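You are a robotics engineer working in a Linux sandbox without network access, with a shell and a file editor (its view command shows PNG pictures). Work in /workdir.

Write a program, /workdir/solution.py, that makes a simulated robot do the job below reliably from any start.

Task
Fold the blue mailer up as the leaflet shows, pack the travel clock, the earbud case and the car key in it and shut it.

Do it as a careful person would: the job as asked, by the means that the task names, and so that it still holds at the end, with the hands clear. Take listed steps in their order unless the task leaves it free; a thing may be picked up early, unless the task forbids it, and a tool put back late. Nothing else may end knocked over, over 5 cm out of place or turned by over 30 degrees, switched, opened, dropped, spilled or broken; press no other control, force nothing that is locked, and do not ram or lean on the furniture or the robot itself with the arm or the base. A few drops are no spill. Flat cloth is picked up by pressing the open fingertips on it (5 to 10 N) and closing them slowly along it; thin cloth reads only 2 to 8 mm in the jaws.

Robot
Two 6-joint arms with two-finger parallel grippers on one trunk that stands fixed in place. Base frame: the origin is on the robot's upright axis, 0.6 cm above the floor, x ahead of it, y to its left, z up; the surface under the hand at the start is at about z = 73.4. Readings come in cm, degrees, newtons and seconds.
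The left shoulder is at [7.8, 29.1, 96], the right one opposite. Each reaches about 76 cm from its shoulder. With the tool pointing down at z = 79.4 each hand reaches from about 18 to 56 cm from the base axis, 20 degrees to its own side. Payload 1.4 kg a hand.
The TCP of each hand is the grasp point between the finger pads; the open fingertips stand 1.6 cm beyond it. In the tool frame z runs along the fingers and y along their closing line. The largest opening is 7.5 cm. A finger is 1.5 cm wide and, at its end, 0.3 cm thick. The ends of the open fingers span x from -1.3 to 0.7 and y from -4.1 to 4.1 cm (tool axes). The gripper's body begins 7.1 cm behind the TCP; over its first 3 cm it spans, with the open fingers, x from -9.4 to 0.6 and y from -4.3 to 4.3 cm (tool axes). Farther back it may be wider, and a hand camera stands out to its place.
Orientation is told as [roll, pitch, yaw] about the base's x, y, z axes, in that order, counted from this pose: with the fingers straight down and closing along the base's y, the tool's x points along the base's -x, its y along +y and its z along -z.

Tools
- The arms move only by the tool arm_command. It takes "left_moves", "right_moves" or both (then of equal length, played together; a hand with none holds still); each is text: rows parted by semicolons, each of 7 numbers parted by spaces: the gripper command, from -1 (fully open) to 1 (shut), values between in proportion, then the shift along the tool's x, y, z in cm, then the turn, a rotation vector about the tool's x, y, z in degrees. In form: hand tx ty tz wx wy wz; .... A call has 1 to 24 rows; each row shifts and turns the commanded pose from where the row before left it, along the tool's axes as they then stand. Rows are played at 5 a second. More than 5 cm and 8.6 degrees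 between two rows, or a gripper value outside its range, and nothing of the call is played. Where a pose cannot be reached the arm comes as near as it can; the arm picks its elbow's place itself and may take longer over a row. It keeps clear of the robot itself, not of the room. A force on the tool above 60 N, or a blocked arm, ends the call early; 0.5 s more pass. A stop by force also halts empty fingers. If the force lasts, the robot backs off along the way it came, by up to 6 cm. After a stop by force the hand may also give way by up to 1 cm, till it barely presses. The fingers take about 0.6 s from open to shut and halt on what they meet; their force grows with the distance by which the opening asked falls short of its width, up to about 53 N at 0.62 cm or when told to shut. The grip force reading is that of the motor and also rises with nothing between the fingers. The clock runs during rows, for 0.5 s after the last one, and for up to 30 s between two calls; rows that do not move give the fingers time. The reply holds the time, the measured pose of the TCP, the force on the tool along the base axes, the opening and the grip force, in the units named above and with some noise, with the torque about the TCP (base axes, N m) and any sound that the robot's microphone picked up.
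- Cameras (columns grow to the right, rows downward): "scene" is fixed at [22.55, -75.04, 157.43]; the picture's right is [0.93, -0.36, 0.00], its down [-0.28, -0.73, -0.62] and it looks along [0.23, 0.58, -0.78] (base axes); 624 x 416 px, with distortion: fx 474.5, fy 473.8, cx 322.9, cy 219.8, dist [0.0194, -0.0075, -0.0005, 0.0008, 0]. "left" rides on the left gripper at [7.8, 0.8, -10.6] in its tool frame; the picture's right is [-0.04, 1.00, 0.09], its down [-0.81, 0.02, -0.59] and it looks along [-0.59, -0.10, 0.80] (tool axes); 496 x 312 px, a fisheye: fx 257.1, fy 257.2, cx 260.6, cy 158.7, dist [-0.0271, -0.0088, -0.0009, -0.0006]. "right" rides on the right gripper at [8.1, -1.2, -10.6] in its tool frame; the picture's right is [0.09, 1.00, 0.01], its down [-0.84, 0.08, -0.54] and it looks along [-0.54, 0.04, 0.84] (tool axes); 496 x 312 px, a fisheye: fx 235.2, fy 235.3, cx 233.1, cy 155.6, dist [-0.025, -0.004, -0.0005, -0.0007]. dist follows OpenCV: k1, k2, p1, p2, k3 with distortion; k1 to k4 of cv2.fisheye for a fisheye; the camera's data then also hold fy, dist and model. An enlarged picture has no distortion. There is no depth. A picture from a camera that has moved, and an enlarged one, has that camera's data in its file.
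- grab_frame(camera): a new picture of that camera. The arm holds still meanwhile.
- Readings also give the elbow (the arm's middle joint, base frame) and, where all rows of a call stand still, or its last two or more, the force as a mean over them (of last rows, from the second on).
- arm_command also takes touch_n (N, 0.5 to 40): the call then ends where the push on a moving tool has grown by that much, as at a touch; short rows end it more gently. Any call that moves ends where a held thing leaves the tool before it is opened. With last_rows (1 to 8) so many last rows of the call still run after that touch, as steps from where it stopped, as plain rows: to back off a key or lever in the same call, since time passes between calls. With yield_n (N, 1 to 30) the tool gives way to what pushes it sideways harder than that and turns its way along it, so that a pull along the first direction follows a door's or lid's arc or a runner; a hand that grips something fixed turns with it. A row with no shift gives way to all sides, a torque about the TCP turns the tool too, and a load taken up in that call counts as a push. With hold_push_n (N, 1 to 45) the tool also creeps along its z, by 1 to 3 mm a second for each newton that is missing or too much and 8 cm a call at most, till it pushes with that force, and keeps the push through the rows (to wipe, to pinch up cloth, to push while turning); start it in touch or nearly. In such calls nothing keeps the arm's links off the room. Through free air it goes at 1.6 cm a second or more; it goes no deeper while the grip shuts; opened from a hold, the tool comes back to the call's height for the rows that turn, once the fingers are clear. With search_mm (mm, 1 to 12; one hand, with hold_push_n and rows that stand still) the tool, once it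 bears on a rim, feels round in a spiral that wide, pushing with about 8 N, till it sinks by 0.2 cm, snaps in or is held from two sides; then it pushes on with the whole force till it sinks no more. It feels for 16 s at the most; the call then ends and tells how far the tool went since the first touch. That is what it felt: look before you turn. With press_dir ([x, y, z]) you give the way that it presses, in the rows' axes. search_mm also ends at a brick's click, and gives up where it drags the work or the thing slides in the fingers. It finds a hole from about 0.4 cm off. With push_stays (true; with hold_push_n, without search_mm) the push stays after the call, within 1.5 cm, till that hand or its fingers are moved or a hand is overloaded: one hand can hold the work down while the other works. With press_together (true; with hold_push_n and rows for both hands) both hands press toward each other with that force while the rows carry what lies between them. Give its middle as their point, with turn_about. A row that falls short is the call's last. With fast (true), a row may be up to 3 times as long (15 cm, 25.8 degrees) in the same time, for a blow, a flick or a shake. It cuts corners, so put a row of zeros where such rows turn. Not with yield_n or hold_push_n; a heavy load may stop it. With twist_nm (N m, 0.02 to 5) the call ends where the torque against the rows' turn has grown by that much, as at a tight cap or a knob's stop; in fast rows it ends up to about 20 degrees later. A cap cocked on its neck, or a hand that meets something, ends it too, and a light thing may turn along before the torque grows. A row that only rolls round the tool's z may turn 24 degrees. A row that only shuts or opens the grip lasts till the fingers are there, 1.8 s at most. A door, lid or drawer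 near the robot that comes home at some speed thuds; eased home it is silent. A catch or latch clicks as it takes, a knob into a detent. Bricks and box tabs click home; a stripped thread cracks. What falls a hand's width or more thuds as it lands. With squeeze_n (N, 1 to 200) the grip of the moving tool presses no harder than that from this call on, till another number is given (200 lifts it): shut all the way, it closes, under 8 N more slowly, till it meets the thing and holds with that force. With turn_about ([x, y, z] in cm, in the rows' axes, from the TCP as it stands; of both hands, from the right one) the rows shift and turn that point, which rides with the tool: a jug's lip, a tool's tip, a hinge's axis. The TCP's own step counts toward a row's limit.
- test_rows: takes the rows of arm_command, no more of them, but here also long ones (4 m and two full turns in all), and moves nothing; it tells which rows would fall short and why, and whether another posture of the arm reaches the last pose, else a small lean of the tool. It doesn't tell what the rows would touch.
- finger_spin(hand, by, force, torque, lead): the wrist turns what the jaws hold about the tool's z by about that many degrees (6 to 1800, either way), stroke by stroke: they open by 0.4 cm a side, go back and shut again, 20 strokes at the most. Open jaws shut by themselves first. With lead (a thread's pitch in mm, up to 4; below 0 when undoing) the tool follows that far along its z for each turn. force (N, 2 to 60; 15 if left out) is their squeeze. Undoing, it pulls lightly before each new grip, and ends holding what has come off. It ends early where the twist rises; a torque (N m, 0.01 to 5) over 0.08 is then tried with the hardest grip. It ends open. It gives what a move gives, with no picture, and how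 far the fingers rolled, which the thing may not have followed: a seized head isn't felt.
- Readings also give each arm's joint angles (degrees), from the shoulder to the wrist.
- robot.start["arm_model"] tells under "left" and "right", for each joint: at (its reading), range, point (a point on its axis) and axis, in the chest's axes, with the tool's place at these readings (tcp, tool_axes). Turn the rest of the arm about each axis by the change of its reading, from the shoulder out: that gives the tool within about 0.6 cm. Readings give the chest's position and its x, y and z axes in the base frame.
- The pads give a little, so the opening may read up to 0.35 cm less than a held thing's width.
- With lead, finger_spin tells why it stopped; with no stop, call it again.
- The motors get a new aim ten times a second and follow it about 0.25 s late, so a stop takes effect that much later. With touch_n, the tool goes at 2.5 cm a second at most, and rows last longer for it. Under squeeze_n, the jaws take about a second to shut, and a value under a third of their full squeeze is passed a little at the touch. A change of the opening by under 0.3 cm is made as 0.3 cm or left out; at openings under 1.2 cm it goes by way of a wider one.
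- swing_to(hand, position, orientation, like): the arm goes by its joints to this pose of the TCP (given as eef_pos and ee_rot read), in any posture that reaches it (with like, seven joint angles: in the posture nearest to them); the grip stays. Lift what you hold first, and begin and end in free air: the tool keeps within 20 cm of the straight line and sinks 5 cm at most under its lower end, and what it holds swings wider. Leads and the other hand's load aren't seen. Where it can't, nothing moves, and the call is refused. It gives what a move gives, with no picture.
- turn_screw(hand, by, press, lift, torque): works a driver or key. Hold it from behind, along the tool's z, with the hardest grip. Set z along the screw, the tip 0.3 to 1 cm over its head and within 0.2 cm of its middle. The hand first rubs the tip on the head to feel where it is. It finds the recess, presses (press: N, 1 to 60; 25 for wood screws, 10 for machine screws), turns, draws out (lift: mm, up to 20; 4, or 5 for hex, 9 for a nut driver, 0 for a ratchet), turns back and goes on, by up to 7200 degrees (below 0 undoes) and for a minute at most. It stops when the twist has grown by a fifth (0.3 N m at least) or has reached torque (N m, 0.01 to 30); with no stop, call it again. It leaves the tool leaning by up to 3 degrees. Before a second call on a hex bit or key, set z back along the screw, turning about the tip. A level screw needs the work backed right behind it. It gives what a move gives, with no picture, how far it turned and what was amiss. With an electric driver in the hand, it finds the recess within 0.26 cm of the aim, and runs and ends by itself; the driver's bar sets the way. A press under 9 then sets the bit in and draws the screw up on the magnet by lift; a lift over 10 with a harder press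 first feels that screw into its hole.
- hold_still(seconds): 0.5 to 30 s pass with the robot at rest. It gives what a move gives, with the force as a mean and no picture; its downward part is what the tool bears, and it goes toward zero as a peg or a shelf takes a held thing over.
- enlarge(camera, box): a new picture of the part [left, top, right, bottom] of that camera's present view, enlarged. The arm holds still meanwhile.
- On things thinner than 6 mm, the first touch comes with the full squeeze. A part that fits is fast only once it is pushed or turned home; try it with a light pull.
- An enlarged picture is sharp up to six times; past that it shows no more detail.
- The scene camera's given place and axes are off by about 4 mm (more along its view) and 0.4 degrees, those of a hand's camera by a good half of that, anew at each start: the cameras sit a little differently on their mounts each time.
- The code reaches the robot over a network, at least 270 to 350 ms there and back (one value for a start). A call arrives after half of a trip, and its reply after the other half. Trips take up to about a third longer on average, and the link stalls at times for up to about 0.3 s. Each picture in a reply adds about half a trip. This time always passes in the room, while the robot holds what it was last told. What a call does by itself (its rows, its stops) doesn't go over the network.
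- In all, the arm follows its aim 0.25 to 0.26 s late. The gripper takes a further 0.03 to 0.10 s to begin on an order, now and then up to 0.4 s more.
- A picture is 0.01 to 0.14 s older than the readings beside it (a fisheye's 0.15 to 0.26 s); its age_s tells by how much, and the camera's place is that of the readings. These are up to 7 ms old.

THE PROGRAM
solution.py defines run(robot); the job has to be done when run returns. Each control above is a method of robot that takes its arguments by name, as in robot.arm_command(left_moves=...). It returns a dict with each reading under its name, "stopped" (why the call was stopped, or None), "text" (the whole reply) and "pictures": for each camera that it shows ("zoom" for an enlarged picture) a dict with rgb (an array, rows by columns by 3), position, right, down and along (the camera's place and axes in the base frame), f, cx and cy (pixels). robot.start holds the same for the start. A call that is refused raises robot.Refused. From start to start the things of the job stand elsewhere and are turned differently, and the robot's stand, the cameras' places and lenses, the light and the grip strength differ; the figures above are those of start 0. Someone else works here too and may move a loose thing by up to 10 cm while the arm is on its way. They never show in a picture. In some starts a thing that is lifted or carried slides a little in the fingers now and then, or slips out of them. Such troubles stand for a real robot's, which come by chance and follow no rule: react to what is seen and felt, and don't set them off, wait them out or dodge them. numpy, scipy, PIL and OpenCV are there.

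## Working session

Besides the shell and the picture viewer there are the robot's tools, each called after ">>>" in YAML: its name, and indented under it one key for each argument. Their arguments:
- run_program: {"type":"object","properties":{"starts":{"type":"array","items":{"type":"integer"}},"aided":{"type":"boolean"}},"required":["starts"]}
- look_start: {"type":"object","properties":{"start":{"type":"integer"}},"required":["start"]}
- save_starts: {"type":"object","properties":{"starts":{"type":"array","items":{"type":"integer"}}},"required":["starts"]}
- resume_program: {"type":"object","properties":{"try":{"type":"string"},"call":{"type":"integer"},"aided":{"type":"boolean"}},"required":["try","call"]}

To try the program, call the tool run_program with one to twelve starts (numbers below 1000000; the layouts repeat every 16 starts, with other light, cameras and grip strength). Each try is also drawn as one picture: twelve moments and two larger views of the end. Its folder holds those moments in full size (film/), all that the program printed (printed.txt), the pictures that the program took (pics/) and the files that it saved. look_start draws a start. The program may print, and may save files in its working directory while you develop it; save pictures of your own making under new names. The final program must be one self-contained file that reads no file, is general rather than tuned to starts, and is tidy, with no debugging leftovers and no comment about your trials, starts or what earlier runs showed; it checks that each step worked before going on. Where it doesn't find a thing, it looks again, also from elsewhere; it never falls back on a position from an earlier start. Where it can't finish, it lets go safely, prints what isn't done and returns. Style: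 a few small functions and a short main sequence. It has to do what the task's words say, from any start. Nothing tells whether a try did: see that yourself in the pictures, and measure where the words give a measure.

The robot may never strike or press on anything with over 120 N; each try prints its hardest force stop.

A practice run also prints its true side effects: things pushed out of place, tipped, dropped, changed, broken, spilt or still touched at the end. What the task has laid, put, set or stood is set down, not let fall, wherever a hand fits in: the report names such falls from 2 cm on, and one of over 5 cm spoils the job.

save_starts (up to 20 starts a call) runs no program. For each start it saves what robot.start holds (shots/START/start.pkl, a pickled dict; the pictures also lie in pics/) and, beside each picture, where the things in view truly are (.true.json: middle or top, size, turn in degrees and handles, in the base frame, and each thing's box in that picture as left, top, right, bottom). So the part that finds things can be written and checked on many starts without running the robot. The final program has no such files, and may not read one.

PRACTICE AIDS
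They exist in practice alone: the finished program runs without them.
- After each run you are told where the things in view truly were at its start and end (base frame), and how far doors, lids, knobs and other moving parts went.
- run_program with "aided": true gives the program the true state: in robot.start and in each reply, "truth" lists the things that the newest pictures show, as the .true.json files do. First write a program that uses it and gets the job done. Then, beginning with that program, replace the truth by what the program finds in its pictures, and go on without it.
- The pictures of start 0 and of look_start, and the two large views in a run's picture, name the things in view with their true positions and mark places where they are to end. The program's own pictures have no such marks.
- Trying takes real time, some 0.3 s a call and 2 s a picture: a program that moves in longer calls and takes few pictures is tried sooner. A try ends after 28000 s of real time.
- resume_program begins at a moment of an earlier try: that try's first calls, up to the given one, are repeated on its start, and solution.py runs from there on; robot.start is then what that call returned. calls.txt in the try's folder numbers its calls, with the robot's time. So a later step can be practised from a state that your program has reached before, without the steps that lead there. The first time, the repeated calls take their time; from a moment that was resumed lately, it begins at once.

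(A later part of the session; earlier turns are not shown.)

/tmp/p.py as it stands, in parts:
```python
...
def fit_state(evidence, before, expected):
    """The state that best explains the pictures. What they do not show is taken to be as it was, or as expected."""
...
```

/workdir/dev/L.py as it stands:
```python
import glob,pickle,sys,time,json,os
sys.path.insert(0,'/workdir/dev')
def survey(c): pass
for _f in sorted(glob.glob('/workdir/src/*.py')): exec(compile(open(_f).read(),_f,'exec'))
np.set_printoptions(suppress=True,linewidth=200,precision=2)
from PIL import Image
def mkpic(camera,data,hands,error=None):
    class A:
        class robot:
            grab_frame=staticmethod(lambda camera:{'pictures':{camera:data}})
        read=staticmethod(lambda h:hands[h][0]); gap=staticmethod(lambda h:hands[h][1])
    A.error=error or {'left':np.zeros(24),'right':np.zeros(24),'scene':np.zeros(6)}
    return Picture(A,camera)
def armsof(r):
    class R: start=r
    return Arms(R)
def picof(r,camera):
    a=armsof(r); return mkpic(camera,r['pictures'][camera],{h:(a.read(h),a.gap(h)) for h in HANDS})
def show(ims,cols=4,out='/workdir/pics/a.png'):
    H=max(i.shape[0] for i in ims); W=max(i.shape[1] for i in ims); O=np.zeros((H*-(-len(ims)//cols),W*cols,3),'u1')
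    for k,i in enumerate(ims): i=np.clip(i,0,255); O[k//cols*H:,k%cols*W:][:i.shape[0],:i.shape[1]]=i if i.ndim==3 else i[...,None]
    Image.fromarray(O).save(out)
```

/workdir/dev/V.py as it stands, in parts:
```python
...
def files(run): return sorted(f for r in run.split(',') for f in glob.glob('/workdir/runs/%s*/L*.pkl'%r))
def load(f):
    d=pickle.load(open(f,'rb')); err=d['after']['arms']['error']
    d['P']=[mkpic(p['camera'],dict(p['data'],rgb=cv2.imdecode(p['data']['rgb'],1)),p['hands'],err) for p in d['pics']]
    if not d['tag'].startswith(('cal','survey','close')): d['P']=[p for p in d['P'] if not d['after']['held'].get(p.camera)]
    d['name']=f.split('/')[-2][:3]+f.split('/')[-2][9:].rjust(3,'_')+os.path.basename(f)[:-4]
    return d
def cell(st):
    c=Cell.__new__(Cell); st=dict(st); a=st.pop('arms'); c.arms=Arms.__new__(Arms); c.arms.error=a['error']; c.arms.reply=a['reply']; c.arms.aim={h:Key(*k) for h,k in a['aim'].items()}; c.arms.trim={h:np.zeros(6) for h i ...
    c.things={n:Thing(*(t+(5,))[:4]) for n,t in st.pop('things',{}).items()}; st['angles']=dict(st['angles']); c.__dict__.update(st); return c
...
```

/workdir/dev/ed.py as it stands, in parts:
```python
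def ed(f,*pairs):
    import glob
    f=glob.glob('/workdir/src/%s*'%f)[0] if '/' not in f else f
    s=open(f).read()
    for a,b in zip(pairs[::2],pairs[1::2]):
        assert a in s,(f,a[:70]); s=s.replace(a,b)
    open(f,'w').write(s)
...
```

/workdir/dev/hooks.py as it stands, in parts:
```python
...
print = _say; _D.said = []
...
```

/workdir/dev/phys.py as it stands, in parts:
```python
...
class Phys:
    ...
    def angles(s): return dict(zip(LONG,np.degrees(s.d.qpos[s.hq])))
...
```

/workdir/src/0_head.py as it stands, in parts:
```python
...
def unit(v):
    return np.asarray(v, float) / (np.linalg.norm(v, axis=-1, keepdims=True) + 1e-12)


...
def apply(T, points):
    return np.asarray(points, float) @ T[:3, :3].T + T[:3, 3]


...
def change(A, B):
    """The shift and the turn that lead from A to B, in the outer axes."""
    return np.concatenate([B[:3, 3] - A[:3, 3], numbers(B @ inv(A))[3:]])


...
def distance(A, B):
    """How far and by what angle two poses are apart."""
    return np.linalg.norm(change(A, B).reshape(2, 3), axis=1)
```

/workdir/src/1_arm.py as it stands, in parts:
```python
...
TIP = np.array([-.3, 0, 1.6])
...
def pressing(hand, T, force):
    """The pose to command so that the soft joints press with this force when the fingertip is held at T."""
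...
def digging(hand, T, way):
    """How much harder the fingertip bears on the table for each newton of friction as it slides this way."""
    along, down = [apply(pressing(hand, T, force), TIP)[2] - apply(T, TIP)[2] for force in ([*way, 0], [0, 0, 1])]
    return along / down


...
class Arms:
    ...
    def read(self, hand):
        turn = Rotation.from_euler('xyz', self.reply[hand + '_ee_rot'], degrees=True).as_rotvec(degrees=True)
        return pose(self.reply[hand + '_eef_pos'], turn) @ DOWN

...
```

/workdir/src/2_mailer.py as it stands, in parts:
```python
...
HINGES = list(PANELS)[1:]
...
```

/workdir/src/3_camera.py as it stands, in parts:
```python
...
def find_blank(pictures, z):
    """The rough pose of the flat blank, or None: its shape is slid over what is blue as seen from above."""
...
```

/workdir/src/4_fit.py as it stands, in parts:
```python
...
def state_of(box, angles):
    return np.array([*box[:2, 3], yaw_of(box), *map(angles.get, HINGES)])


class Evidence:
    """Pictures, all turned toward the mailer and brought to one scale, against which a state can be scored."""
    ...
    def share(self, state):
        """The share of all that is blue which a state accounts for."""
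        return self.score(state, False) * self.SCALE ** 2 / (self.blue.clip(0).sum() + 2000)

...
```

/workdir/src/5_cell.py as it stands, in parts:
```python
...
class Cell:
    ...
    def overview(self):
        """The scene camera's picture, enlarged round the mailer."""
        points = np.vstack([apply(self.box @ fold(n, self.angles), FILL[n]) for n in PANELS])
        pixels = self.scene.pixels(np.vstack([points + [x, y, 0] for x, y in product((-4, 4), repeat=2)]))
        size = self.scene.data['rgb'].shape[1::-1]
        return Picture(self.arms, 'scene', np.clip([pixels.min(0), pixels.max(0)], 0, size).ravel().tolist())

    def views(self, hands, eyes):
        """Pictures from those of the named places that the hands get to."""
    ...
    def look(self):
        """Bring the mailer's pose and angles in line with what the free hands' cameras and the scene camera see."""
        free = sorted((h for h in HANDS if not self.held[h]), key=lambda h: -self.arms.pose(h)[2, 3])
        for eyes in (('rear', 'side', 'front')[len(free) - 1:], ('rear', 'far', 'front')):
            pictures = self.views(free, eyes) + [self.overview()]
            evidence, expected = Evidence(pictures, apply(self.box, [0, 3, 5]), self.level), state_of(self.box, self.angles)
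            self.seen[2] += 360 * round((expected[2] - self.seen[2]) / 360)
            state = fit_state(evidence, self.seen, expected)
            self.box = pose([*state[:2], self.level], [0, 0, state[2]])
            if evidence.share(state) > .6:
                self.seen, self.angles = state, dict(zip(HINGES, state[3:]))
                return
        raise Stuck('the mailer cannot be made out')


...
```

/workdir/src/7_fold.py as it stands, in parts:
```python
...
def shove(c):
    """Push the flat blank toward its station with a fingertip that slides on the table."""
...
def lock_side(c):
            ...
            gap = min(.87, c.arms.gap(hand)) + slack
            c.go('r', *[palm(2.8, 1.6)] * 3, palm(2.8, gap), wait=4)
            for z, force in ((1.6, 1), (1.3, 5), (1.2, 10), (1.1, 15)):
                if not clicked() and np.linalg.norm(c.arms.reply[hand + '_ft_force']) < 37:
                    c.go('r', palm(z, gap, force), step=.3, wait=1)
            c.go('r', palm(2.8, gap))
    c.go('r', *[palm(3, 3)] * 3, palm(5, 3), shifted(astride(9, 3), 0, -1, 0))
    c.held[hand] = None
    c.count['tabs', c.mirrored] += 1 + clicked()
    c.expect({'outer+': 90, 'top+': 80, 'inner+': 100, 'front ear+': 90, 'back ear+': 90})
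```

View /workdir/pics/a.png

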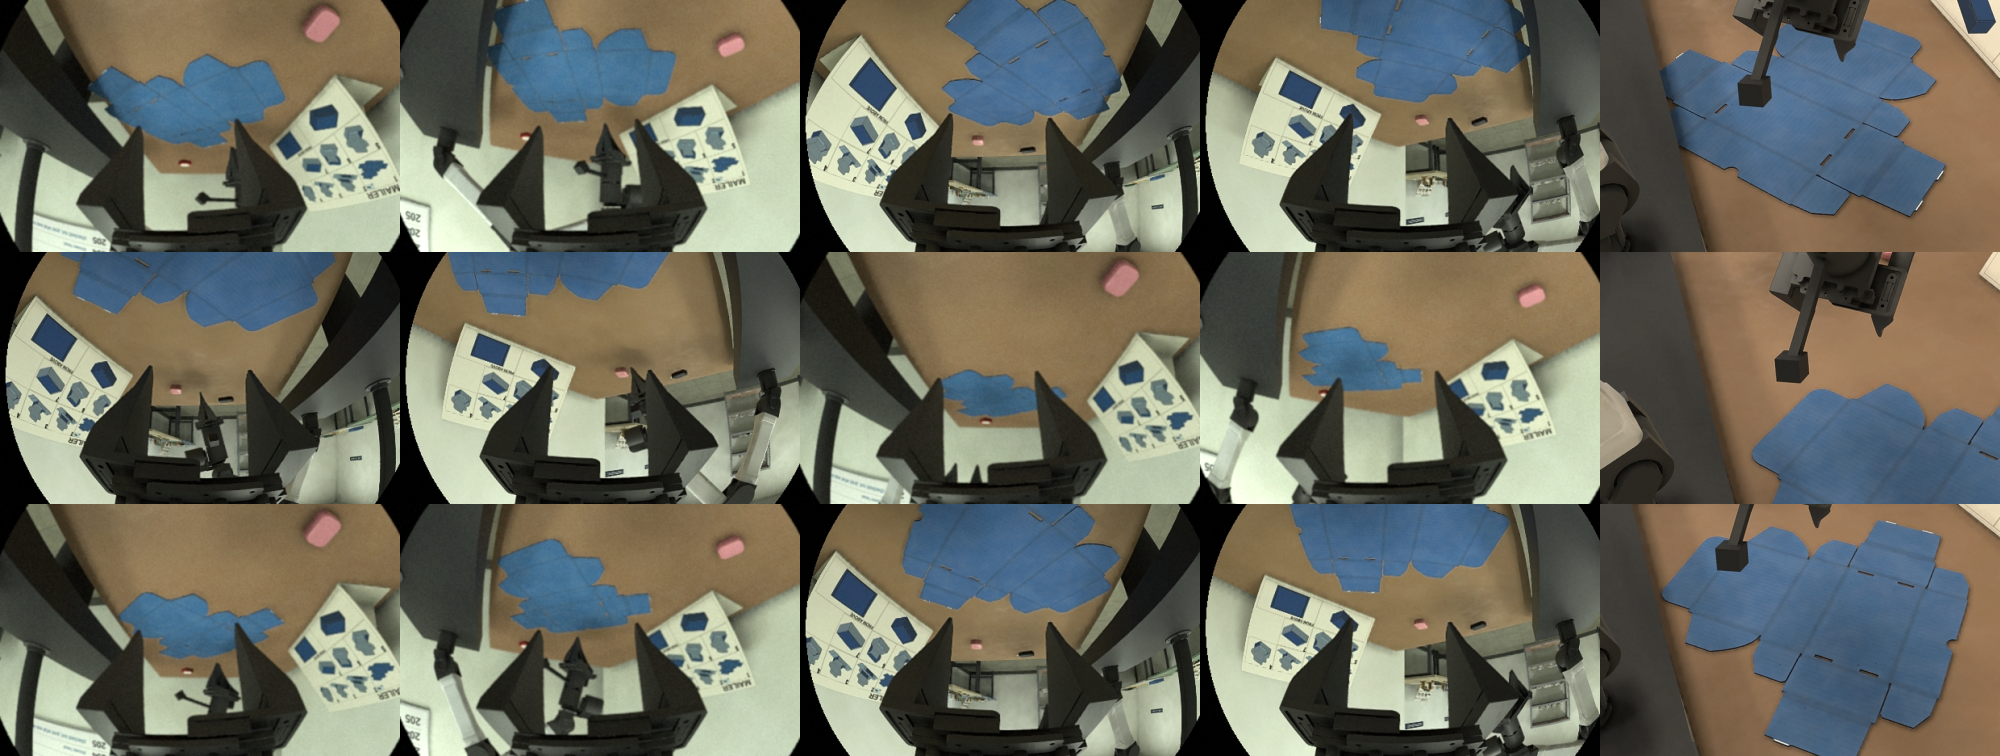

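```bash
cd /workdir; sed -n 1,244p src/1_arm.py
```

```text
# ---------------------------------------------------------------- the arm's model

HANDS = ('left', 'right')
SIDE = {'left': 1, 'right': -1}
DOWN = np.diag([-1., 1, -1, 1])
TIP = np.array([-.3, 0, 1.6])
LOWEST, HIGHEST = np.array([[-148, -88, 22, -88, 2, -118], [173, 118, 175, 88, 178, 118]])
STIFFNESS = np.array([206, 226, 257, 11, 11, 8.4])  # of the joints, N m per radian
# The left arm at the joint angles REST: axes, points on them, the links' masses and their centres, the tool.
REST = np.array([0, 0, 90, 90, 90, 0])
AXES = np.array([[0., 0, -1], [0, 1, 0], [0, 1, 0], [0, 1, 0], [1, 0, 0], [0, 0, 1]])
PIVOTS = np.array([[6, 30, 96], [8, 30, 96], [8, 30, 122.4], [32.5, 30, 128.4], [32.5, 30, 121], [32.5, 30, 121]])
MASSES = np.array([0, 1.4, 1, .45, .4, .6])
CENTRES = np.array([[6, 30, 96], [8, 30, 109], [20, 30, 127], [35, 30, 122], [32.5, 30, 118], [32, 30, 113]])
TOOL = pose([28.11, 30, 104.37]) @ DOWN
# Balls that fill the arm: (link, x, y, z, radius) at REST, and (finger, x, y, z, radius) in the tool's frame.
ARM_BALLS = np.array([(4, 32.5, 30, 121, 3.8), (3, 39.3, 30, 121, 4), (3, 32.5, 30, 128.4, 4.2)]
                     + [(2, x, 30, 128.4, 3.6) for x in (27, 22, 17, 12)])
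TOOL_BALLS = np.array([(f, x, f * y, z, r) for f in (-1, 1) for x, y, z, r in
                       [(-.3, 0, 1, .6), (-1.2, .3, -.5, 1.3), (-2, .7, -2.8, 2), (-2, 1.3, -5.3, 2.2), (-6.5, 1.3, -5.5, 2.4)]]
                      + [(0, x, y, -7.7, 2.6) for x in (-1.5, -7.4) for y in (-2.3, 2.3)]
                      + [(0, -4.4, 0, -11, 3.2), (0, 3, 0, -12, 1), (0, 8.4, 0, -11.7, 2.2)])
RADII = np.r_[TOOL_BALLS[:, 4], ARM_BALLS[:, 4]]


def joints(hand, T):
    """The joint angles that give this pose of the tool."""
    if hand == 'right':
        T = MIRROR_Y @ T @ MIRROR_Y
    x, y, z, place = T[:3].T
    wrist = place - 16.63 * z - 4.39 * x - PIVOTS[0]
    swing = np.arctan2(wrist[1], wrist[0])
    out, side = np.array([np.cos(swing), np.sin(swing), 0]), np.array([-np.sin(swing), np.cos(swing), 0])
    pitch = np.arctan2(z @ out, z[2]) % (2 * np.pi)
    fifth = out * np.cos(pitch) - [0, 0, np.sin(pitch)]
    far, up = wrist @ out - 2 - 7.4 * np.sin(pitch), wrist[2] - 7.4 * np.cos(pitch)
    cosine = (far ** 2 + up ** 2 - 26.4 ** 2 - 25.22 ** 2) / (2 * 26.4 * 25.22)
    bend = np.arccos(np.clip(cosine, -1, 1)) - max(cosine - 1, 0)
    shoulder = np.arctan2(far, up) - np.arctan2(25.22 * np.sin(bend), 26.4 + 25.22 * np.cos(bend))
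    elbow = bend + np.arctan2(6, 24.5)
    return np.degrees([-swing, shoulder, elbow, pitch - shoulder - elbow, np.arccos(np.clip(-z @ side, -1, 1)),
                       np.arctan2(fifth @ y, fifth @ x)])


def links(q):
    """How each link of the left arm has moved from REST."""
    moves = [np.eye(4)]
    for axis, pivot, angle in zip(AXES, PIVOTS, q - REST):
        moves.append(moves[-1] @ about(pivot, axis * angle))
    return np.array(moves[1:])


def carried(moves, points):
    return np.einsum('nij,nj->ni', moves[:, :3, :3], points) + moves[:, :3, 3]


def tool_pose(hand, q):
    T = links(q)[-1] @ TOOL
    return MIRROR_Y @ T @ MIRROR_Y if hand == 'right' else T


def true_pose(hand, read, error):
    """Where the tool truly is. error holds the joints' offsets, their sag under load and the shoulder's offset."""
    q = joints(hand, read)
    moves = links(q)
    pivots, beyond = carried(moves, PIVOTS), np.triu(MASSES)
    axes = carried(moves, PIVOTS + AXES) - pivots
    lever = beyond @ carried(moves, CENTRES) - beyond.sum(1)[:, None] * pivots
    load = .0981 * (lever[:, 0] * axes[:, 1] - lever[:, 1] * axes[:, 0])
    return pose(error[12:15]) @ about([30, 0, 80], error[15:18]) @ tool_pose(hand, q + error[:6] + error[6:12] * load) \
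        @ inv(tool_pose(hand, q)) @ read


def pressing(hand, T, force):
    """The pose to command so that the soft joints press with this force when the fingertip is held at T."""
    if not np.any(force):
        return T
    q = joints(hand, T)
    A = tool_pose(hand, q)
    levers = np.array([apply(tool_pose(hand, q + .1 * d), TIP) - apply(A, TIP) for d in np.eye(6)]) / np.radians(10)
    return tool_pose(hand, q + np.degrees(levers @ force / STIFFNESS)) @ inv(A) @ T


def digging(hand, T, way):
    """How much harder the fingertip bears on the table for each newton of friction as it slides this way."""
    along, down = [apply(pressing(hand, T, force), TIP)[2] - apply(T, TIP)[2] for force in ([*way, 0], [0, 0, 1])]
    return along / down


def margin(hand, T, offsets=0):
    q = joints(hand, T) - offsets
    return min((q - LOWEST).min(), (HIGHEST - q).min())


def eased(hand, T, need=3):
    """T, tilted about the fingertip as far as the joints' limits ask for."""
    for _ in range(16):
        now, tip = margin(hand, T), apply(T, TIP)
        if now >= need:
            break
        slope = np.array([margin(hand, about(tip, turn) @ T) - now for turn in np.eye(3) * .2]) / .2
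        T = about(tip, unit(slope) * min(1.5, (need + .2 - now) / (np.linalg.norm(slope) + 1e-6))) @ T
    return T


def balls(hand, T, gap):
    arm = carried(links(joints(hand, T))[ARM_BALLS[:, 0].astype(int)], ARM_BALLS[:, 1:4]) * [1, SIDE[hand], 1]
    return np.vstack([apply(T, TOOL_BALLS[:, 1:4] + TOOL_BALLS[:, :1] * [0, gap / 2, 0]), arm])


def room_to_chest(B):
    plate = np.linalg.norm(np.maximum(np.abs(B - [3, 0, 81.5]) - [14, 41, 3.5], 0), axis=1)
    shoulder = np.hypot(np.maximum(np.hypot(B[:, 0] - 6, np.abs(B[:, 1]) - 30) - 5.5, 0), np.maximum(B[:, 2] - 100, 0))
    return (np.minimum(plate, shoulder) - RADII).min()


def room_between(A, B):
    return (np.linalg.norm(A[:, None] - B, axis=2) - RADII - RADII[:, None]).min()


def between(hand, A, B, step, turn):
    """Poses on the way from A to B. Through a wide turn the tool goes round the way that the joints do."""
    by, (far, angle) = change(A, B), distance(A, B)
    count = max(1, int(np.ceil(max(far / step, angle / turn))))
    shares = np.arange(1, count + 1) / count
    if angle < 40:
        return [changed(A, s * by) for s in shares]
    first, last, way = joints(hand, A), joints(hand, B), [A]
    for s in np.linspace(0, 1, count * 4 // 3 + 1)[1:-1]:
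        T = tool_pose(hand, first + s * (last - first))
        T[:3, 3] = A[:3, 3] + s * by[:3]
        way += between(hand, way[-1], T, step, turn)
    return way[1:] + between(hand, way[-1], B, step, turn)


# ---------------------------------------------------------------- moving the arms

Key = namedtuple('Key', 'pose gap push', defaults=(0, (0, 0, 0)))


def key(point, lean=(0, 0), head=-90, gap=0, finger=0, push=(0, 0, 0)):
    """A pose by its fingertips' place (finger +-1: one finger's), the tool's lean and the way its camera stands out."""
    T = pose(point, [-lean[1], lean[0], 0]) @ pose(turn=[0, 0, head + 180]) @ DOWN
    return Key(T @ pose(-TIP - [0, finger * gap / 2, 0]), gap, push)


def on(T, k):
    return k._replace(pose=T @ k.pose)


def shifted(k, *by):
    return on(pose(by), k)


def opened(k, gap):
    return Key(k.pose, gap)


def drawn_back(k, by):
    return Key(k.pose @ pose([0, 0, -by]), k.gap)


class Arms:
    """Both arms, told and read in true poses of the base frame."""

    def __init__(self, robot):
        self.robot, self.reply, self.heard = robot, robot.start, ''
        self.aim = {h: Key(self.read(h), min(7.5, self.gap(h))) for h in HANDS}
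        self.error = {'left': np.zeros(24), 'right': np.zeros(24), 'scene': np.zeros(6)}
        self.trim = {h: np.zeros(6) for h in HANDS}

    def read(self, hand):
        turn = Rotation.from_euler('xyz', self.reply[hand + '_ee_rot'], degrees=True).as_rotvec(degrees=True)
        return pose(self.reply[hand + '_eef_pos'], turn) @ DOWN

    def pose(self, hand):
        return true_pose(hand, self.read(hand), self.error[hand])

    def gap(self, hand):
        return max(0., self.reply[hand + '_finger_gap'])

    def command(self, hand, k):
        T = k.pose
        for _ in range(3):
            T = T @ inv(true_pose(hand, T, self.error[hand])) @ k.pose
        return eased(hand, changed(pressing(hand, T, k.push), self.trim[hand]))

    def plan(self, hand, keys, step, turn):
        rows = [self.aim[hand]]
        for k in keys:
            way = between(hand, rows[-1].pose, self.command(hand, k), step, turn)
            rows += map(Key, [eased(hand, T) for T in way], np.linspace(rows[-1].gap, k.gap, len(way) + 1)[1:])
        if min(margin(hand, row.pose) for row in rows[1:]) < 0:
            raise Stuck('a pose is out of reach')
        return rows[1:]

    def move(self, paths, step=3, turn=8, wait=0, **options):
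        """Lead each hand through its list of keys. Returns whether a touch that was asked for ended the move."""
        plans = {h: self.plan(h, keys, step, turn) for h, keys in paths.items()}
        todo = [{h: rows[min(i, len(rows) - 1)] for h, rows in plans.items()} for i in range(max(map(len, plans.values())) + wait)]
        while todo:
            todo = self.play(todo, options)
            stopped = self.reply['stopped'] or ''
            if 'as was asked' in stopped:
                return True
            if 'out of reach' in self.reply['text'] or stopped and 'left the tool' not in stopped:
                raise Stuck(stopped or 'the arm fell short')
        return False

    def sync(self, hand):
        """In free air the tool rests at its commanded pose; bring the record of that pose in line with it."""
        off = change(self.aim[hand].pose, self.read(hand))
        share = 1 if (np.abs(off) > np.repeat([.5, 1.3], 3)).any() else .2
        self.aim[hand] = Key(changed(self.aim[hand].pose, share * off), self.aim[hand].gap)

    def play(self, todo, options):
        """Send as many rows as one call takes, and return those that are still to be played."""
        rows = [self.aim]
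        for row in todo:
            last = rows[-1]
            count = int(max((distance(last[h].pose, k.pose) / [4.9, 8.5]).max() for h, k in row.items())) + 1
            rows += [{h: Key(changed(last[h].pose, change(last[h].pose, k.pose) * (i + 1) / count), k.gap) for h, k in row.items()}
                     for i in range(count)]
        done = min(24, len(rows) - 1)
        moves = {h + '_moves': '; '.join(row_text(a[h], b[h]) for a, b in zip(rows[:done], rows[1:])) for h in todo[0]}
        try:
            self.reply = self.robot.arm_command(**moves, **options)
        except self.robot.Refused as why:
            raise Stuck('the robot refused a move (%s)' % why) from None
        self.heard += self.reply.get('heard') or ''
        if not self.reply['stopped'] and 'out of reach' not in self.reply['text']:
            self.aim = {**self.aim, **rows[done]}
            return rows[done + 1:]
        told = self.reply['text'].partition('stopped in row ')[2].split()
        if told and told[0].isdigit():
            done = min(done, int(told[0]))
        self.aim = {**self.aim, **{h: Key(self.read(h), k.gap) for h, k in rows[done].items()}}
        return rows[done:]


def row_text(a, b):
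    return ' '.join('%.4f' % v for v in (np.clip(1 - b.gap / 3.75, -1, 1), *numbers(inv(a.pose) @ b.pose)))
```

```bash
cd /workdir/dev; cat > sh.py <<'E'
from V import *
import re
rows=[]
for f in sorted(glob.glob('/workdir/runs/0[6-9]*/L*slide*.pkl')+glob.glob('/workdir/runs/1*/L*slide*.pkl')):
    try: d=pickle.load(open(f,'rb'))
    except Exception as e: continue
    if not d['truth']: continue
    e=change(d['before']['box'],d['truth']['box'])[[0,1,5]]
    D=open(os.path.dirname(f)+'/detail.txt').read().splitlines()
    i=[k for k,l in enumerate(D) if l.startswith('LOOK   #%d '%d['n'])]
    if not i: continue
    l=[x for x in D[max(0,i[0]-4):i[0]] if 'shove' in x]
    if len(l)<2: continue
    lag=[float(x) for x in re.search(r'lag \[(.*?)\]',l[-1]).group(1).split()]
    print(f.split('/')[-2],d['n'],e.round(1),l[-1].split()[2],'lag %.1f'%np.hypot(*lag[:2]),'z%.1f'%lag[2],re.search(r'F \[.*?\]',l[-2]).group(0),re.search(r'F \[.*?\]',l[-1]).group(0))
E
OMP_NUM_THREADS=1 python3 sh.py | tail -90
```

```text
077_start8 171 [-0.7  0.6  3.3] left lag 1.2 z0.8 F [-1.7, -0.1, 8.6] F [-1.9, 5.2, 5.7]
077_start8 185 [1.3 0.2 1.9] right lag 1.3 z0.5 F [-0.9, 0.8, 6.5] F [0.8, -2.7, 5.7]
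077_start8 199 [-0.4  0.6 -2.7] left lag 1.2 z0.6 F [-2.1, -0.5, 5.7] F [-0.9, 3.3, 3.6]
077_start8 213 [ 0.  -0.1  1.2] right lag 2.3 z1.0 F [0.3, 1.4, 11.7] F [0.9, -1.4, 9.8]
084_start0 153 [-0.  -1.3  3.1] right lag 1.7 z0.8 F [-1.1, 0.9, 9.1] F [-0.8, -4.8, 3.4]
084_start0 169 [ 0.3 -0.8 -4.5] left lag 4.0 z0.6 F [1.7, 0.4, 8.4] F [8.4, -1.5, 5.9]
084_start1 170 [ 0.  -0.5  1.4] right lag 1.6 z0.4 F [-1.7, -0.2, 3.7] F [-3.3, -4.2, 2.9]
084_start1 184 [0.2 0.2 1.7] left lag 1.7 z0.9 F [1.1, -2.2, 13.4] F [-0.4, 2.6, 10.4]
084_start1 198 [0.1 0.4 1.2] right lag 0.6 z0.5 F [-2.7, -0.7, 5.8] F [-2.5, -3.6, 5.1]
084_start10 170 [ 0.5 -0.8 -3. ] right lag 1.7 z0.7 F [1.9, 0.6, 11.1] F [-0.9, -5.2, 2.5]
084_start10 184 [-0.4  0.3  1.5] left lag 2.3 z0.3 F [1.4, -2.3, 8.7] F [-3.0, 3.9, 4.3]
084_start11 281 [ 0.1 -0.3  0.4] right lag 1.6 z0.7 F [-2.8, 1.0, 8.9] F [-1.8, -5.3, 4.8]
084_start11 295 [-0.7 -1.  -0.3] right lag 2.5 z0.6 F [-2.7, 0.2, 8.5] F [2.5, -4.1, 8.4]
084_start12 238 [ 1.6 -0.6 -1.1] right lag 1.5 z0.5 F [-1.8, 1.5, 7.9] F [-2.5, -5.4, 3.0]
084_start12 252 [ 0.4 -0.7 -1.5] right lag 1.9 z0.8 F [-3.8, -0.8, 9.3] F [-1.6, -6.1, 3.5]
084_start12 266 [-0.6  0.  -2.7] right lag 1.7 z0.4 F [-0.9, -1.3, 4.7] F [-3.7, -4.5, 2.7]
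084_start12 280 [-0.1  0.6 -1.5] left lag 2.1 z1.0 F [-0.1, -1.1, 10.6] F [-2.4, 5.1, 2.6]
084_start13 192 [ 1.   0.5 -4.2] left lag 3.2 z0.4 F [-1.3, 0.4, 6.6] F [7.3, 3.4, 8.9]
084_start13 206 [-1.2 -0.7 -2.4] right lag 2.2 z0.7 F [-3.5, -1.0, 6.7] F [-2.6, -7.5, 6.1]
084_start13 221 [-0.7 -0.3 -3.7] left lag 2.4 z1.0 F [-3.9, 2.8, 8.3] F [3.3, -4.4, 5.9]
084_start13 235 [0.6 0.4 0.5] left lag 1.6 z0.5 F [-0.7, -1.1, 9.4] F [-1.1, 4.1, 5.9]
084_start13 249 [-0.6  0.2 -0.1] right lag 1.1 z0.6 F [-0.1, 2.3, 10.5] F [-0.5, -3.2, 6.5]
084_start2 189 [-1.2 -1.2  2.2] right lag 1.4 z0.5 F [1.0, 1.7, 7.7] F [-4.0, -3.9, 1.8]
084_start4 192 [ 0.7 -0.7 -0.2] right lag 1.9 z0.3 F [-0.8, 0.1, 4.3] F [4.4, -3.6, 4.6]
084_start4 206 [-0.1 -0.5 -4.2] left lag 0.1 z0.5 F [-0.1, 0.0, 0.9] F [-2.8, 1.5, 2.1]
084_start4 220 [0.2 0.7 6.2] right lag 1.6 z0.3 F [-1.1, -0.3, 4.9] F [1.4, -5.6, 3.7]
084_start4 234 [-0.3 -0.5 -0.8] left lag 0.7 z0.5 F [1.1, -1.8, 6.0] F [-2.9, 4.0, 3.8]
084_start5 170 [ 0.6  0.2 -0.6] left lag 1.3 z0.4 F [-2.5, -0.2, 5.7] F [-3.1, 4.3, 3.0]
084_start5 184 [0.7 0.  3.7] right lag 2.0 z0.3 F [0.0, 2.7, 10.0] F [2.9, -6.0, 4.8]
084_start5 198 [-0.  -1.1 -0.9] right lag 2.4 z0.7 F [0.8, 2.0, 11.7] F [-0.7, -6.6, 4.6]
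084_start5 212 [-0.1  1.1  3.1] left lag 2.8 z0.4 F [-2.8, 0.6, 6.8] F [-2.4, 8.2, 5.9]
084_start6 190 [-0.2 -0.2 -1.1] right lag 1.7 z0.6 F [-1.7, 0.6, 10.7] F [-2.8, -4.9, 6.2]
084_start6 204 [ 0.5  0.8 -4. ] right lag 1.6 z0.5 F [-0.2, 0.4, 9.8] F [-4.3, -2.5, 7.7]
084_start6 220 [-1.6 -0.6 -4.4] left lag 2.6 z1.1 F [-3.4, 2.4, 8.1] F [4.5, -1.8, 6.6]
084_start6 234 [-1.4  0.6 -3.8] right lag 2.6 z1.0 F [0.2, 1.1, 11.4] F [-6.9, -3.5, 7.5]
084_start7 191 [-0.8 -2.4  5.2] right lag 1.9 z0.9 F [1.1, 0.2, 8.3] F [4.2, -1.9, 5.7]
084_start7 205 [-1.  -1.1  5.9] right lag 0.9 z0.4 F [-0.5, 0.5, 1.1] F [-0.2, -3.3, 1.8]
084_start7 219 [0.5 0.5 3. ] right lag 0.5 z0.2 F [0.4, -0.3, 0.7] F [-0.5, -0.6, 0.9]
084_start7 233 [ 0.2 -0.2  3.2] right lag 0.7 z0.5 F [-2.7, -0.9, 3.3] F [-2.8, -3.6, 1.5]
084_start9 191 [-0.4  0.4  4. ] right lag 0.7 z0.7 F [-2.6, -0.1, 7.4] F [-2.2, -1.9, 6.4]
084_start9 206 [-0.8 -0.3 -1.8] left lag 2.9 z1.0 F [1.2, 1.0, 9.7] F [4.7, 0.8, 7.9]
084_start9 220 [-0.4  0.6 -0. ] left lag 2.4 z0.8 F [2.5, -2.6, 11.7] F [-3.5, 3.8, 5.4]
093_start16 153 [-0.1 -0.5  2.1] right lag 1.4 z0.7 F [-3.9, 1.3, 8.5] F [-0.6, -4.7, 6.5]
093_start16 167 [1.1 0.  0.7] left lag 3.0 z1.0 F [-0.7, -0.8, 10.8] F [4.0, -3.1, 10.1]
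093_start18 191 [ 0.7 -0.2 -1.1] right lag 1.7 z0.6 F [-0.4, 1.0, 5.4] F [-1.8, -4.8, 2.7]
093_start18 205 [-0.1 -0.6 -1. ] right lag 1.2 z0.4 F [-2.3, 0.0, 2.7] F [1.1, -3.1, 5.7]
093_start18 219 [-0.4 -0.8 -1.7] right lag 3.3 z0.7 F [1.3, 1.4, 11.5] F [-6.3, -0.5, 5.9]
093_start19 212 [-0.4  0.3 -0.2] left lag 2.3 z0.9 F [1.8, -2.4, 11.1] F [-1.6, 5.8, 4.8]
093_start19 226 [-0.   0.2 -0. ] right lag 1.2 z0.6 F [-1.3, 0.5, 5.7] F [-2.5, -4.1, 3.7]
093_start20 191 [-0.1 -0.3 -1.4] right lag 0.8 z0.1 F [1.1, 0.6, 4.3] F [2.1, -0.3, 1.2]
093_start20 205 [-0.1 -1.1  1.5] left lag 0.8 z0.4 F [0.2, 0.3, 4.3] F [-3.3, 1.7, 3.0]
093_start20 219 [ 0.7  0.1 -2.6] right lag 0.5 z0.1 F [-0.5, -0.6, 1.2] F [-1.0, -1.2, 1.7]
093_start20 233 [-0.   0.4 -1. ] left lag 1.6 z0.2 F [1.0, 0.8, 5.0] F [-3.7, 3.0, 4.4]
093_start20 249 [-0.6  0.6  0.5] right lag 1.9 z0.4 F [0.7, -0.6, 3.5] F [3.1, -0.9, 6.5]
093_start21 170 [ 0.   0.1 -4.2] left lag 0.7 z0.3 F [-0.6, 0.1, 5.4] F [-2.4, 3.2, 1.8]
093_start21 184 [0.7 0.4 2.3] right lag 1.3 z0.3 F [-1.0, 0.7, 7.8] F [1.0, -5.3, 5.0]
093_start21 198 [0.3 0.4 0.9] left lag 1.7 z0.4 F [-1.4, 0.6, 7.7] F [-2.1, 6.5, 5.5]
093_start21 212 [-0.4 -0.6  1.7] left lag 1.6 z0.3 F [2.0, -2.4, 9.4] F [-3.2, -5.0, 6.6]
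093_start21 226 [ 1.1 -0.7  3. ] right lag 2.4 z0.1 F [-0.5, -0.3, 3.9] F [7.1, -4.0, 8.9]
093_start21 240 [ 0.9 -0.5  2.3] right lag 2.4 z0.3 F [-0.4, 0.7, 4.7] F [5.5, -3.0, 7.8]
093_start21 254 [ 0.4 -0.  -1.8] left lag 0.5 z0.2 F [1.1, -2.3, 7.5] F [-2.4, -1.0, 2.0]
093_start22 266 [ 0.1 -0.4  2.2] right lag 0.6 z0.2 F [-0.3, -0.2, 7.3] F [-2.9, -1.8, 0.6]
093_start22 282 [ 15.1 -27.8  62.9] left lag 2.7 z1.2 F [0.0, 0.5, 9.2] F [4.6, -2.8, 3.3]
093_start22 296 [ 12.5  -3.5 114.9] right lag 1.4 z0.6 F [-1.2, -0.3, 15.4] F [-0.6, -3.5, 6.8]
093_start22 310 [  9.2  -0.3 128.1] right lag 0.8 z0.7 F [-2.4, 1.2, 8.3] F [-1.7, -2.4, 2.4]
093_start22 324 [  9.6   6.7 112.6] right lag 1.0 z0.7 F [-1.3, 0.2, 9.4] F [-1.1, -3.0, 4.4]
093_start22 338 [ 10.3   7.1 125.9] right lag 1.3 z0.4 F [-0.6, 1.1, 7.2] F [-3.7, -3.3, 4.7]
093_start22 352 [  7.3  11.1 125.7] left lag 1.7 z0.4 F [-1.2, -3.0, 14.0] F [0.4, 4.2, 8.0]
093_start22 366 [  8.   11.4 129.6] right lag 1.4 z0.4 F [-0.6, 1.0, 10.3] F [-2.6, -1.4, 5.2]
093_start23 207 [-0.9 -1.7  3.8] right lag 1.7 z0.9 F [-2.2, 0.0, 6.5] F [3.7, -2.4, 5.6]
093_start23 221 [-1.3 -0.9  3.1] right lag 1.4 z0.3 F [-0.8, -1.2, 2.0] F [-3.5, -3.9, 1.7]
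093_start23 235 [-0.8 -0.1  2.2] right lag 0.6 z0.3 F [-1.2, -1.3, 1.6] F [-4.2, -3.1, 2.8]
093_start23 249 [0.1 0.3 2. ] right lag 0.6 z0.2 F [0.5, -0.8, 1.2] F [2.9, 0.0, 3.2]
093_start23 263 [-1.   0.7 -1.5] left lag 1.6 z0.5 F [-3.1, 1.4, 5.9] F [-2.4, 5.9, 3.7]
093_start24 171 [-0.1  0.2  2.4] left lag 1.1 z0.9 F [-4.7, 0.8, 11.3] F [-0.6, 5.1, 4.8]
093_start24 185 [ 0.6 -0.   1.8] right lag 1.3 z0.4 F [-0.5, 0.3, 4.5] F [2.5, -2.9, 3.5]
093_start24 199 [-0.5  0.9 -4.2] left lag 1.0 z0.5 F [-2.8, -0.8, 9.9] F [-2.6, 3.5, 4.7]
093_start26 169 [ 0.7  0.5 -0. ] right lag 0.7 z0.5 F [1.2, 0.8, 7.2] F [-0.3, -0.9, 5.1]
093_start26 183 [-2.  -0.4  4.3] left lag 2.5 z0.4 F [1.5, 0.4, 9.5] F [-5.3, 2.2, 3.4]
093_start28 209 [ 0.3 -0.9 -0.6] right lag 1.7 z0.7 F [1.3, 1.3, 9.5] F [-0.8, -5.6, 8.9]
093_start28 223 [-1.2  0.3 -2.8] right lag 2.1 z0.5 F [1.3, -1.1, 6.4] F [-4.5, -4.6, 5.6]
093_start28 237 [ 0.5 -0.6 -1.6] left lag 2.7 z0.6 F [0.4, 2.5, 15.0] F [4.3, -2.8, 5.9]
093_start28 251 [-0.2  0.1  0.1] left lag 2.3 z1.1 F [0.2, -0.8, 10.7] F [-4.3, 2.6, 6.0]
093_start30 190 [ 0.1 -0.4 -1.4] right lag 1.1 z0.3 F [-0.2, 0.4, 8.3] F [-1.1, -3.5, 3.8]
093_start30 204 [ 0.3 -0.2 -0.1] right lag 2.3 z1.4 F [-2.0, -0.7, 7.3] F [4.0, -0.7, 6.4]
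093_start31 211 [-0.6  1.2 -2.7] left lag 2.0 z0.5 F [-3.1, 2.0, 6.9] F [0.1, -5.7, 5.6]
093_start31 225 [-0.1 -0.2  0.2] left lag 0.9 z0.3 F [-0.5, -0.1, 0.3] F [-0.9, 2.3, 4.0]
093_start31 239 [-1.8  0.1 -3.7] right lag 2.7 z0.6 F [0.5, -1.2, 7.3] F [-5.6, -5.8, 7.1]
093_start31 253 [ 1.2 -0.4  1.4] left lag 0.5 z0.3 F [-0.3, 0.2, 1.2] F [1.0, 2.2, 0.5]
093_start31 267 [-0.3 -0.5 -0. ] right lag 2.0 z0.4 F [-0.8, 0.9, 8.2] F [-3.6, -3.7, 5.5]
```

```bash
cd /workdir/dev; cat L.py; cat > sh2.py <<'E'
from V import *
import re
for r in sys.argv[1:]:
  fs=files(r)
  for f0,f in zip(fs,fs[1:]):
    if 'slide' not in f or os.path.dirname(f0)!=os.path.dirname(f): continue
    d0=pickle.load(open(f0,'rb')); d=pickle.load(open(f,'rb'))
    c=cell(d0['after']); c.mirrored=d['before']['mirrored']; rec=[]
    c.stand_by=lambda *a:None; c.travel=lambda *a:None; c.let_go=lambda *a:None; c.go=lambda h,*k,**o:rec.append((h,k))
    shove(c); h,K=rec[-1]
    e=change(d['before']['box'],d['truth']['box'])[[0,1,5]]
    D=open(os.path.dirname(f)+'/detail.txt').read().splitlines()
    i=[k for k,l in enumerate(D) if l.startswith('LOOK   #%d '%d['n'])]
    l=[x for x in D[max(0,i[0]-4):i[0]] if 'shove' in x]
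    lag=[float(x) for x in re.search(r'lag \[(.*?)\]',l[-1]).group(1).split()]
    print(f.split('/')[-2],d['n'],'same' if distance(c.box,d['before']['box'])[0]<.1 else 'DIFF',e.round(0),h,'lag %.1f'%np.hypot(*lag[:2]),np.round([digging(h,k.pose,unit(np.array(k.push[:2]))) for k in K],2), 'kz',np.round([1/(apply(pressing(h,k.pose,[0,0,1]),TIP)[2]-apply(k.pose,TIP)[2]) for k in K[::5]]))
E
OMP_NUM_THREADS=1 timeout 550 python3 sh2.py 093_start22 093_start28 093_start16 093_start18 093_start31 093_start21
```

```text
import glob,pickle,sys,time,json,os
sys.path.insert(0,'/workdir/dev')
def survey(c): pass
for _f in sorted(glob.glob('/workdir/src/*.py')): exec(compile(open(_f).read(),_f,'exec'))
np.set_printoptions(suppress=True,linewidth=200,precision=2)
from PIL import Image
def mkpic(camera,data,hands,error=None):
    class A:
        class robot:
            grab_frame=staticmethod(lambda camera:{'pictures':{camera:data}})
        read=staticmethod(lambda h:hands[h][0]); gap=staticmethod(lambda h:hands[h][1])
    A.error=error or {'left':np.zeros(24),'right':np.zeros(24),'scene':np.zeros(6)}
    return Picture(A,camera)
def armsof(r):
    class R: start=r
    return Arms(R)
def picof(r,camera):
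    a=armsof(r); return mkpic(camera,r['pictures'][camera],{h:(a.read(h),a.gap(h)) for h in HANDS})
def show(ims,cols=4,out='/workdir/pics/a.png'):
    H=max(i.shape[0] for i in ims); W=max(i.shape[1] for i in ims); O=np.zeros((H*-(-len(ims)//cols),W*cols,3),'u1')
    for k,i in enumerate(ims): i=np.clip(i,0,255); O[k//cols*H:,k%cols*W:][:i.shape[0],:i.shape[1]]=i if i.ndim==3 else i[...,None]
    Image.fromarray(O).save(out)
093_start22 266 same [ 0. -0.  2.] right lag 0.6 [0.3  0.34 0.39 0.42 0.44 0.45] kz [13.  8.]
093_start22 282 same [ 15. -28.  63.] left lag 2.7 [-0.97 -1.04 -1.13 -1.22 -1.31 -1.4 ] kz [4. 6.]
093_start22 296 same [ 12.  -4. 115.] right lag 1.4 [0.21 0.26 0.25 0.25 0.24 0.28] kz [10. 10.]
093_start22 310 same [  9.  -0. 128.] right lag 0.8 [ 0.16  0.13  0.05 -0.02 -0.09 -0.11] kz [5. 4.]
093_start22 324 same [ 10.   7. 113.] right lag 1.0 [0.53 0.48 0.37 0.27 0.18 0.15] kz [7. 6.]
093_start22 338 same [ 10.   7. 126.] right lag 1.3 [0.31 0.3  0.25 0.2  0.15 0.12] kz [15.  8.]
093_start22 352 same [  7.  11. 126.] left lag 1.7 [-1.31 -1.26 -1.17 -1.04 -0.89 -0.74] kz [22. 18.]
093_start22 366 same [  8.  11. 130.] right lag 1.4 [-0.22 -0.2  -0.19 -0.18 -0.17 -0.15] kz [15. 12.]
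093_start28 209 same [ 0. -1. -1.] right lag 1.7 [-0.32 -0.3  -0.31 -0.32 -0.32 -0.31] kz [9. 8.]
093_start28 223 same [-1.  0. -3.] right lag 2.1 [-0.37 -0.25 -0.16 -0.08 -0.03 -0.01] kz [15.  8.]
093_start28 237 same [ 0. -1. -2.] left lag 2.7 [-1.   -1.04 -1.11 -1.18 -1.25 -1.32] kz [6. 8.]
093_start28 251 same [-0.  0.  0.] left lag 2.3 [-1.52 -1.5  -1.48 -1.46 -1.44 -1.42] kz [10.  9.]
093_start16 153 same [-0. -1.  2.] right lag 1.4 [-0.4  -0.37 -0.36 -0.35 -0.33 -0.31] kz [6. 6.]
093_start16 167 same [1. 0. 1.] left lag 3.0 [-0.89 -0.93 -0.99 -1.05 -1.11 -1.16] kz [5. 7.]
093_start18 191 same [ 1. -0. -1.] right lag 1.7 [-0.31 -0.3  -0.31 -0.32 -0.33 -0.32] kz [8. 7.]
093_start18 205 same [-0. -1. -1.] right lag 1.2 [-0.53 -0.52 -0.52 -0.51 -0.51 -0.5 ] kz [11. 11.]
093_start18 219 same [-0. -1. -2.] right lag 3.3 [-1.35 -1.32 -1.29 -1.27 -1.24 -1.2 ] kz [14. 12.]
093_start31 211 same [-1.  1. -3.] left lag 2.0 [-0.02 -0.03 -0.1  -0.16 -0.23 -0.25] kz [5. 6.]
093_start31 225 same [-0. -0.  0.] left lag 0.9 [ 0.01 -0.09 -0.3  -0.52 -0.72 -0.79] kz [14. 15.]
093_start31 239 same [-2.  0. -4.] right lag 2.7 [0.25 0.28 0.31 0.33 0.35 0.34] kz [12.  8.]
093_start31 253 same [ 1. -0.  1.] left lag 0.5 [-1.19 -1.14 -1.07 -0.98 -0.88 -0.78] kz [21. 18.]
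093_start31 267 same [-0. -1. -0.] right lag 2.0 [-0.09 -0.08 -0.08 -0.08 -0.07 -0.07] kz [14. 12.]
093_start21 170 same [ 0.  0. -4.] left lag 0.7 [ 0.14  0.12  0.07  0.02 -0.03 -0.04] kz [13.  7.]
093_start21 184 same [1. 0. 2.] right lag 1.3 [-1.07 -1.07 -1.07 -1.06 -1.03 -0.98] kz [19. 21.]
093_start21 198 same [0. 0. 1.] left lag 1.7 [0.29 0.29 0.27 0.25 0.23 0.22] kz [7. 6.]
093_start21 212 same [-0. -1.  2.] left lag 1.6 [0.38 0.36 0.32 0.29 0.25 0.22] kz [9. 9.]
093_start21 226 same [ 1. -1.  3.] right lag 2.4 [0.29 0.3  0.3  0.3  0.31 0.31] kz [12. 12.]
093_start21 240 same [ 1. -1.  2.] right lag 2.4 [-0.54 -0.54 -0.55 -0.55 -0.56 -0.56] kz [12. 12.]
093_start21 254 same [ 0. -0. -2.] left lag 0.5 [0.47 0.46 0.44 0.42 0.4  0.38] kz [9. 9.]
```

```bash
cd /workdir/dev; cat ed.py; python3 - <<'E'
from ed import *
ed('5_cell', """            pictures = self.views(free, eyes) + [self.overview()]
""", """            pictures = self.views(free, eyes) + [self.overview()]
            if max(self.angles.values()) < 10 and (blank := find_blank(pictures, self.level)) is not None:
                self.seen = state_of(blank, self.angles)
""")
E
cat > t1.py <<'E'
from V import *
for r in sys.argv[1:]:
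  for f in files(r):
    if not ('slide' in f or 'move' in f): continue
    d=load(f); t=d['truth']; P=d['P'][-5:]; lev=d['after']['level']; t0=time.time()
    b=find_blank(P,lev); e=None if b is None else change(t['box'],b)[[0,1,5]].round(1)
    print(d['name'],d['n'],e,'%.1f'%(time.time()-t0),end=' ')
    if '22' in r and d['n'] in (282,296):
        c=cell(d['before']); c.angles=dict.fromkeys(HINGES,0.); ev=Evidence(P,apply(c.box,[0,3,5]),lev); s=fit_state(ev,state_of(b,c.angles),state_of(c.box,c.angles)); print((s[:3]-state_of(t['box'],c.angles)[:3]).round(1),s[3:].round(),ev.share(s),ev.share(d['after']['seen']),end='')
    print()
E
OMP_NUM_THREADS=1 python3 t1.py 093_start22 093_start23 093_start31
```

```text
def ed(f,*pairs):
    import glob
    f=glob.glob('/workdir/src/%s*'%f)[0] if '/' not in f else f
    s=open(f).read()
    for a,b in zip(pairs[::2],pairs[1::2]):
        assert a in s,(f,a[:70]); s=s.replace(a,b)
    open(f,'w').write(s)
def redef(f,code):
    """replace top-level defs (or methods, if indented) of the same name; new ones go before the next known one"""
    import glob,re
    f=glob.glob('/workdir/src/%s*'%f)[0] if '/' not in f else f
    s=open(f).read(); code=code.strip('\n'); ind=re.match(' *',code).group(); gap='\n\n' if ind else '\n\n\n'; pend=''
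    for part in re.split(r'\n+(?=%s(?:def|class) )'%ind,code):
        name=re.match(r' *((?:def|class) \w+)',part).group(1)
        m=re.search(r'^%s%s[(:].*\n(?:(?:%s .*)?\n)*'%(ind,name,ind),s,re.M)
        if not m: pend+=part+gap; continue
        tail=m.group()[len(m.group().rstrip('\n')):]; s=s[:m.start()]+pend+part+tail+s[m.end():]; pend=''
    open(f,'w').write(s+pend)
def undef(f,*names):
    import glob,re
    f=glob.glob('/workdir/src/%s*'%f)[0]; s=open(f).read()
    for n in names:
        s,k=re.subn(r'^(?:def|class) %s[(:].*\n(?:(?: .*)?\n)*'%n,'',s,flags=re.M); assert k==1,n
    open(f,'w').write(s)
093_22L004_move_car_key_out_of_wa 157 [-0.6 -0.2  1.6] 0.1 
093_22L007_move_travel_clock_out_ 176 [-0.6 -0.2  1.6] 0.1 
093_22L010_move_travel_clock_out_ 232 [-0.6 -0.2  1.6] 0.1 
093_22L013_move_travel_clock_out_ 252 [-0.6 -0.2  1.6] 0.1 
093_22L014_slide_blank_into_reach 266 [ 0.  -0.2  1. ] 0.1 
093_22L015_slide_blank_into_reach 282 [-0.3 -0.7  0. ] 0.1 [ 0.  -0.2  0. ] [105.   0.   0.   0.  36.   0.   0.   0.   0.   1.  92.  99.  -2.  80.   0.  90.] 0.9086579 0.84210485
093_22L016_slide_blank_into_reach 296 [-0.2 -0.4 -0.7] 0.1 [ 0.  -0.1 -0.3] [ 0.  0.  0.  2.  1.  0.  0.  0.  0.  1. -1.  0. -0.  0.  0. -2.] 0.9247894 0.733773
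093_22L017_slide_blank_into_reach 310 [-0.5  0.2  0.9] 0.1 
093_22L018_slide_blank_into_reach 324 [-0.4  0.5 -0.7] 0.1 
093_22L019_slide_blank_into_reach 338 [ 0.5  0.1 -1.1] 0.1 
093_22L020_slide_blank_into_reach 352 [0.3 0.1 0.4] 0.1 
093_22L021_slide_blank_into_reach 366 [-0.   0.4 -0.7] 0.1 
093_23L004_move_earbud_case_out_o 153 [-0.3 -0.6 -0.7] 0.1 
093_23L007_move_earbud_case_out_o 173 [-0.3 -0.6 -0.7] 0.1 
093_23L010_move_travel_clock_out_ 193 [-0.3 -0.5 -1. ] 0.1 
093_23L011_slide_blank_into_reach 207 [ 0.1  0.2 -1.6] 0.1 
093_23L012_slide_blank_into_reach 221 [-0.6  0.2 -1. ] 0.1 
093_23L013_slide_blank_into_reach 235 [-0.7  0.5 -1.5] 0.1 
093_23L014_slide_blank_into_reach 249 [-0.3 -0.1  1.8] 0.1 
093_23L015_slide_blank_into_reach 263 [-0.3  0.6  1.2] 0.1 
093_31L004_move_earbud_case_out_o 156 [-0.2  0.2 -1.4] 0.1 
093_31L007_move_car_key_out_of_wa 176 [-0.3  0.2 -1.4] 0.1 
093_31L010_move_travel_clock_out_ 197 [-0.3  0.2 -1.4] 0.1 
093_31L011_slide_blank_into_reach 211 [-0.4  0.7 -0.4] 0.1 
093_31L012_slide_blank_into_reach 225 [ 0.2 -0.   2.8] 0.1 
093_31L013_slide_blank_into_reach 239 [-0.4  0.5 -0.7] 0.1 
093_31L014_slide_blank_into_reach 253 [-0.  -0.2  0.6] 0.1 
093_31L015_slide_blank_into_reach 267 [-0.3  0.  -0.5] 0.1 
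```

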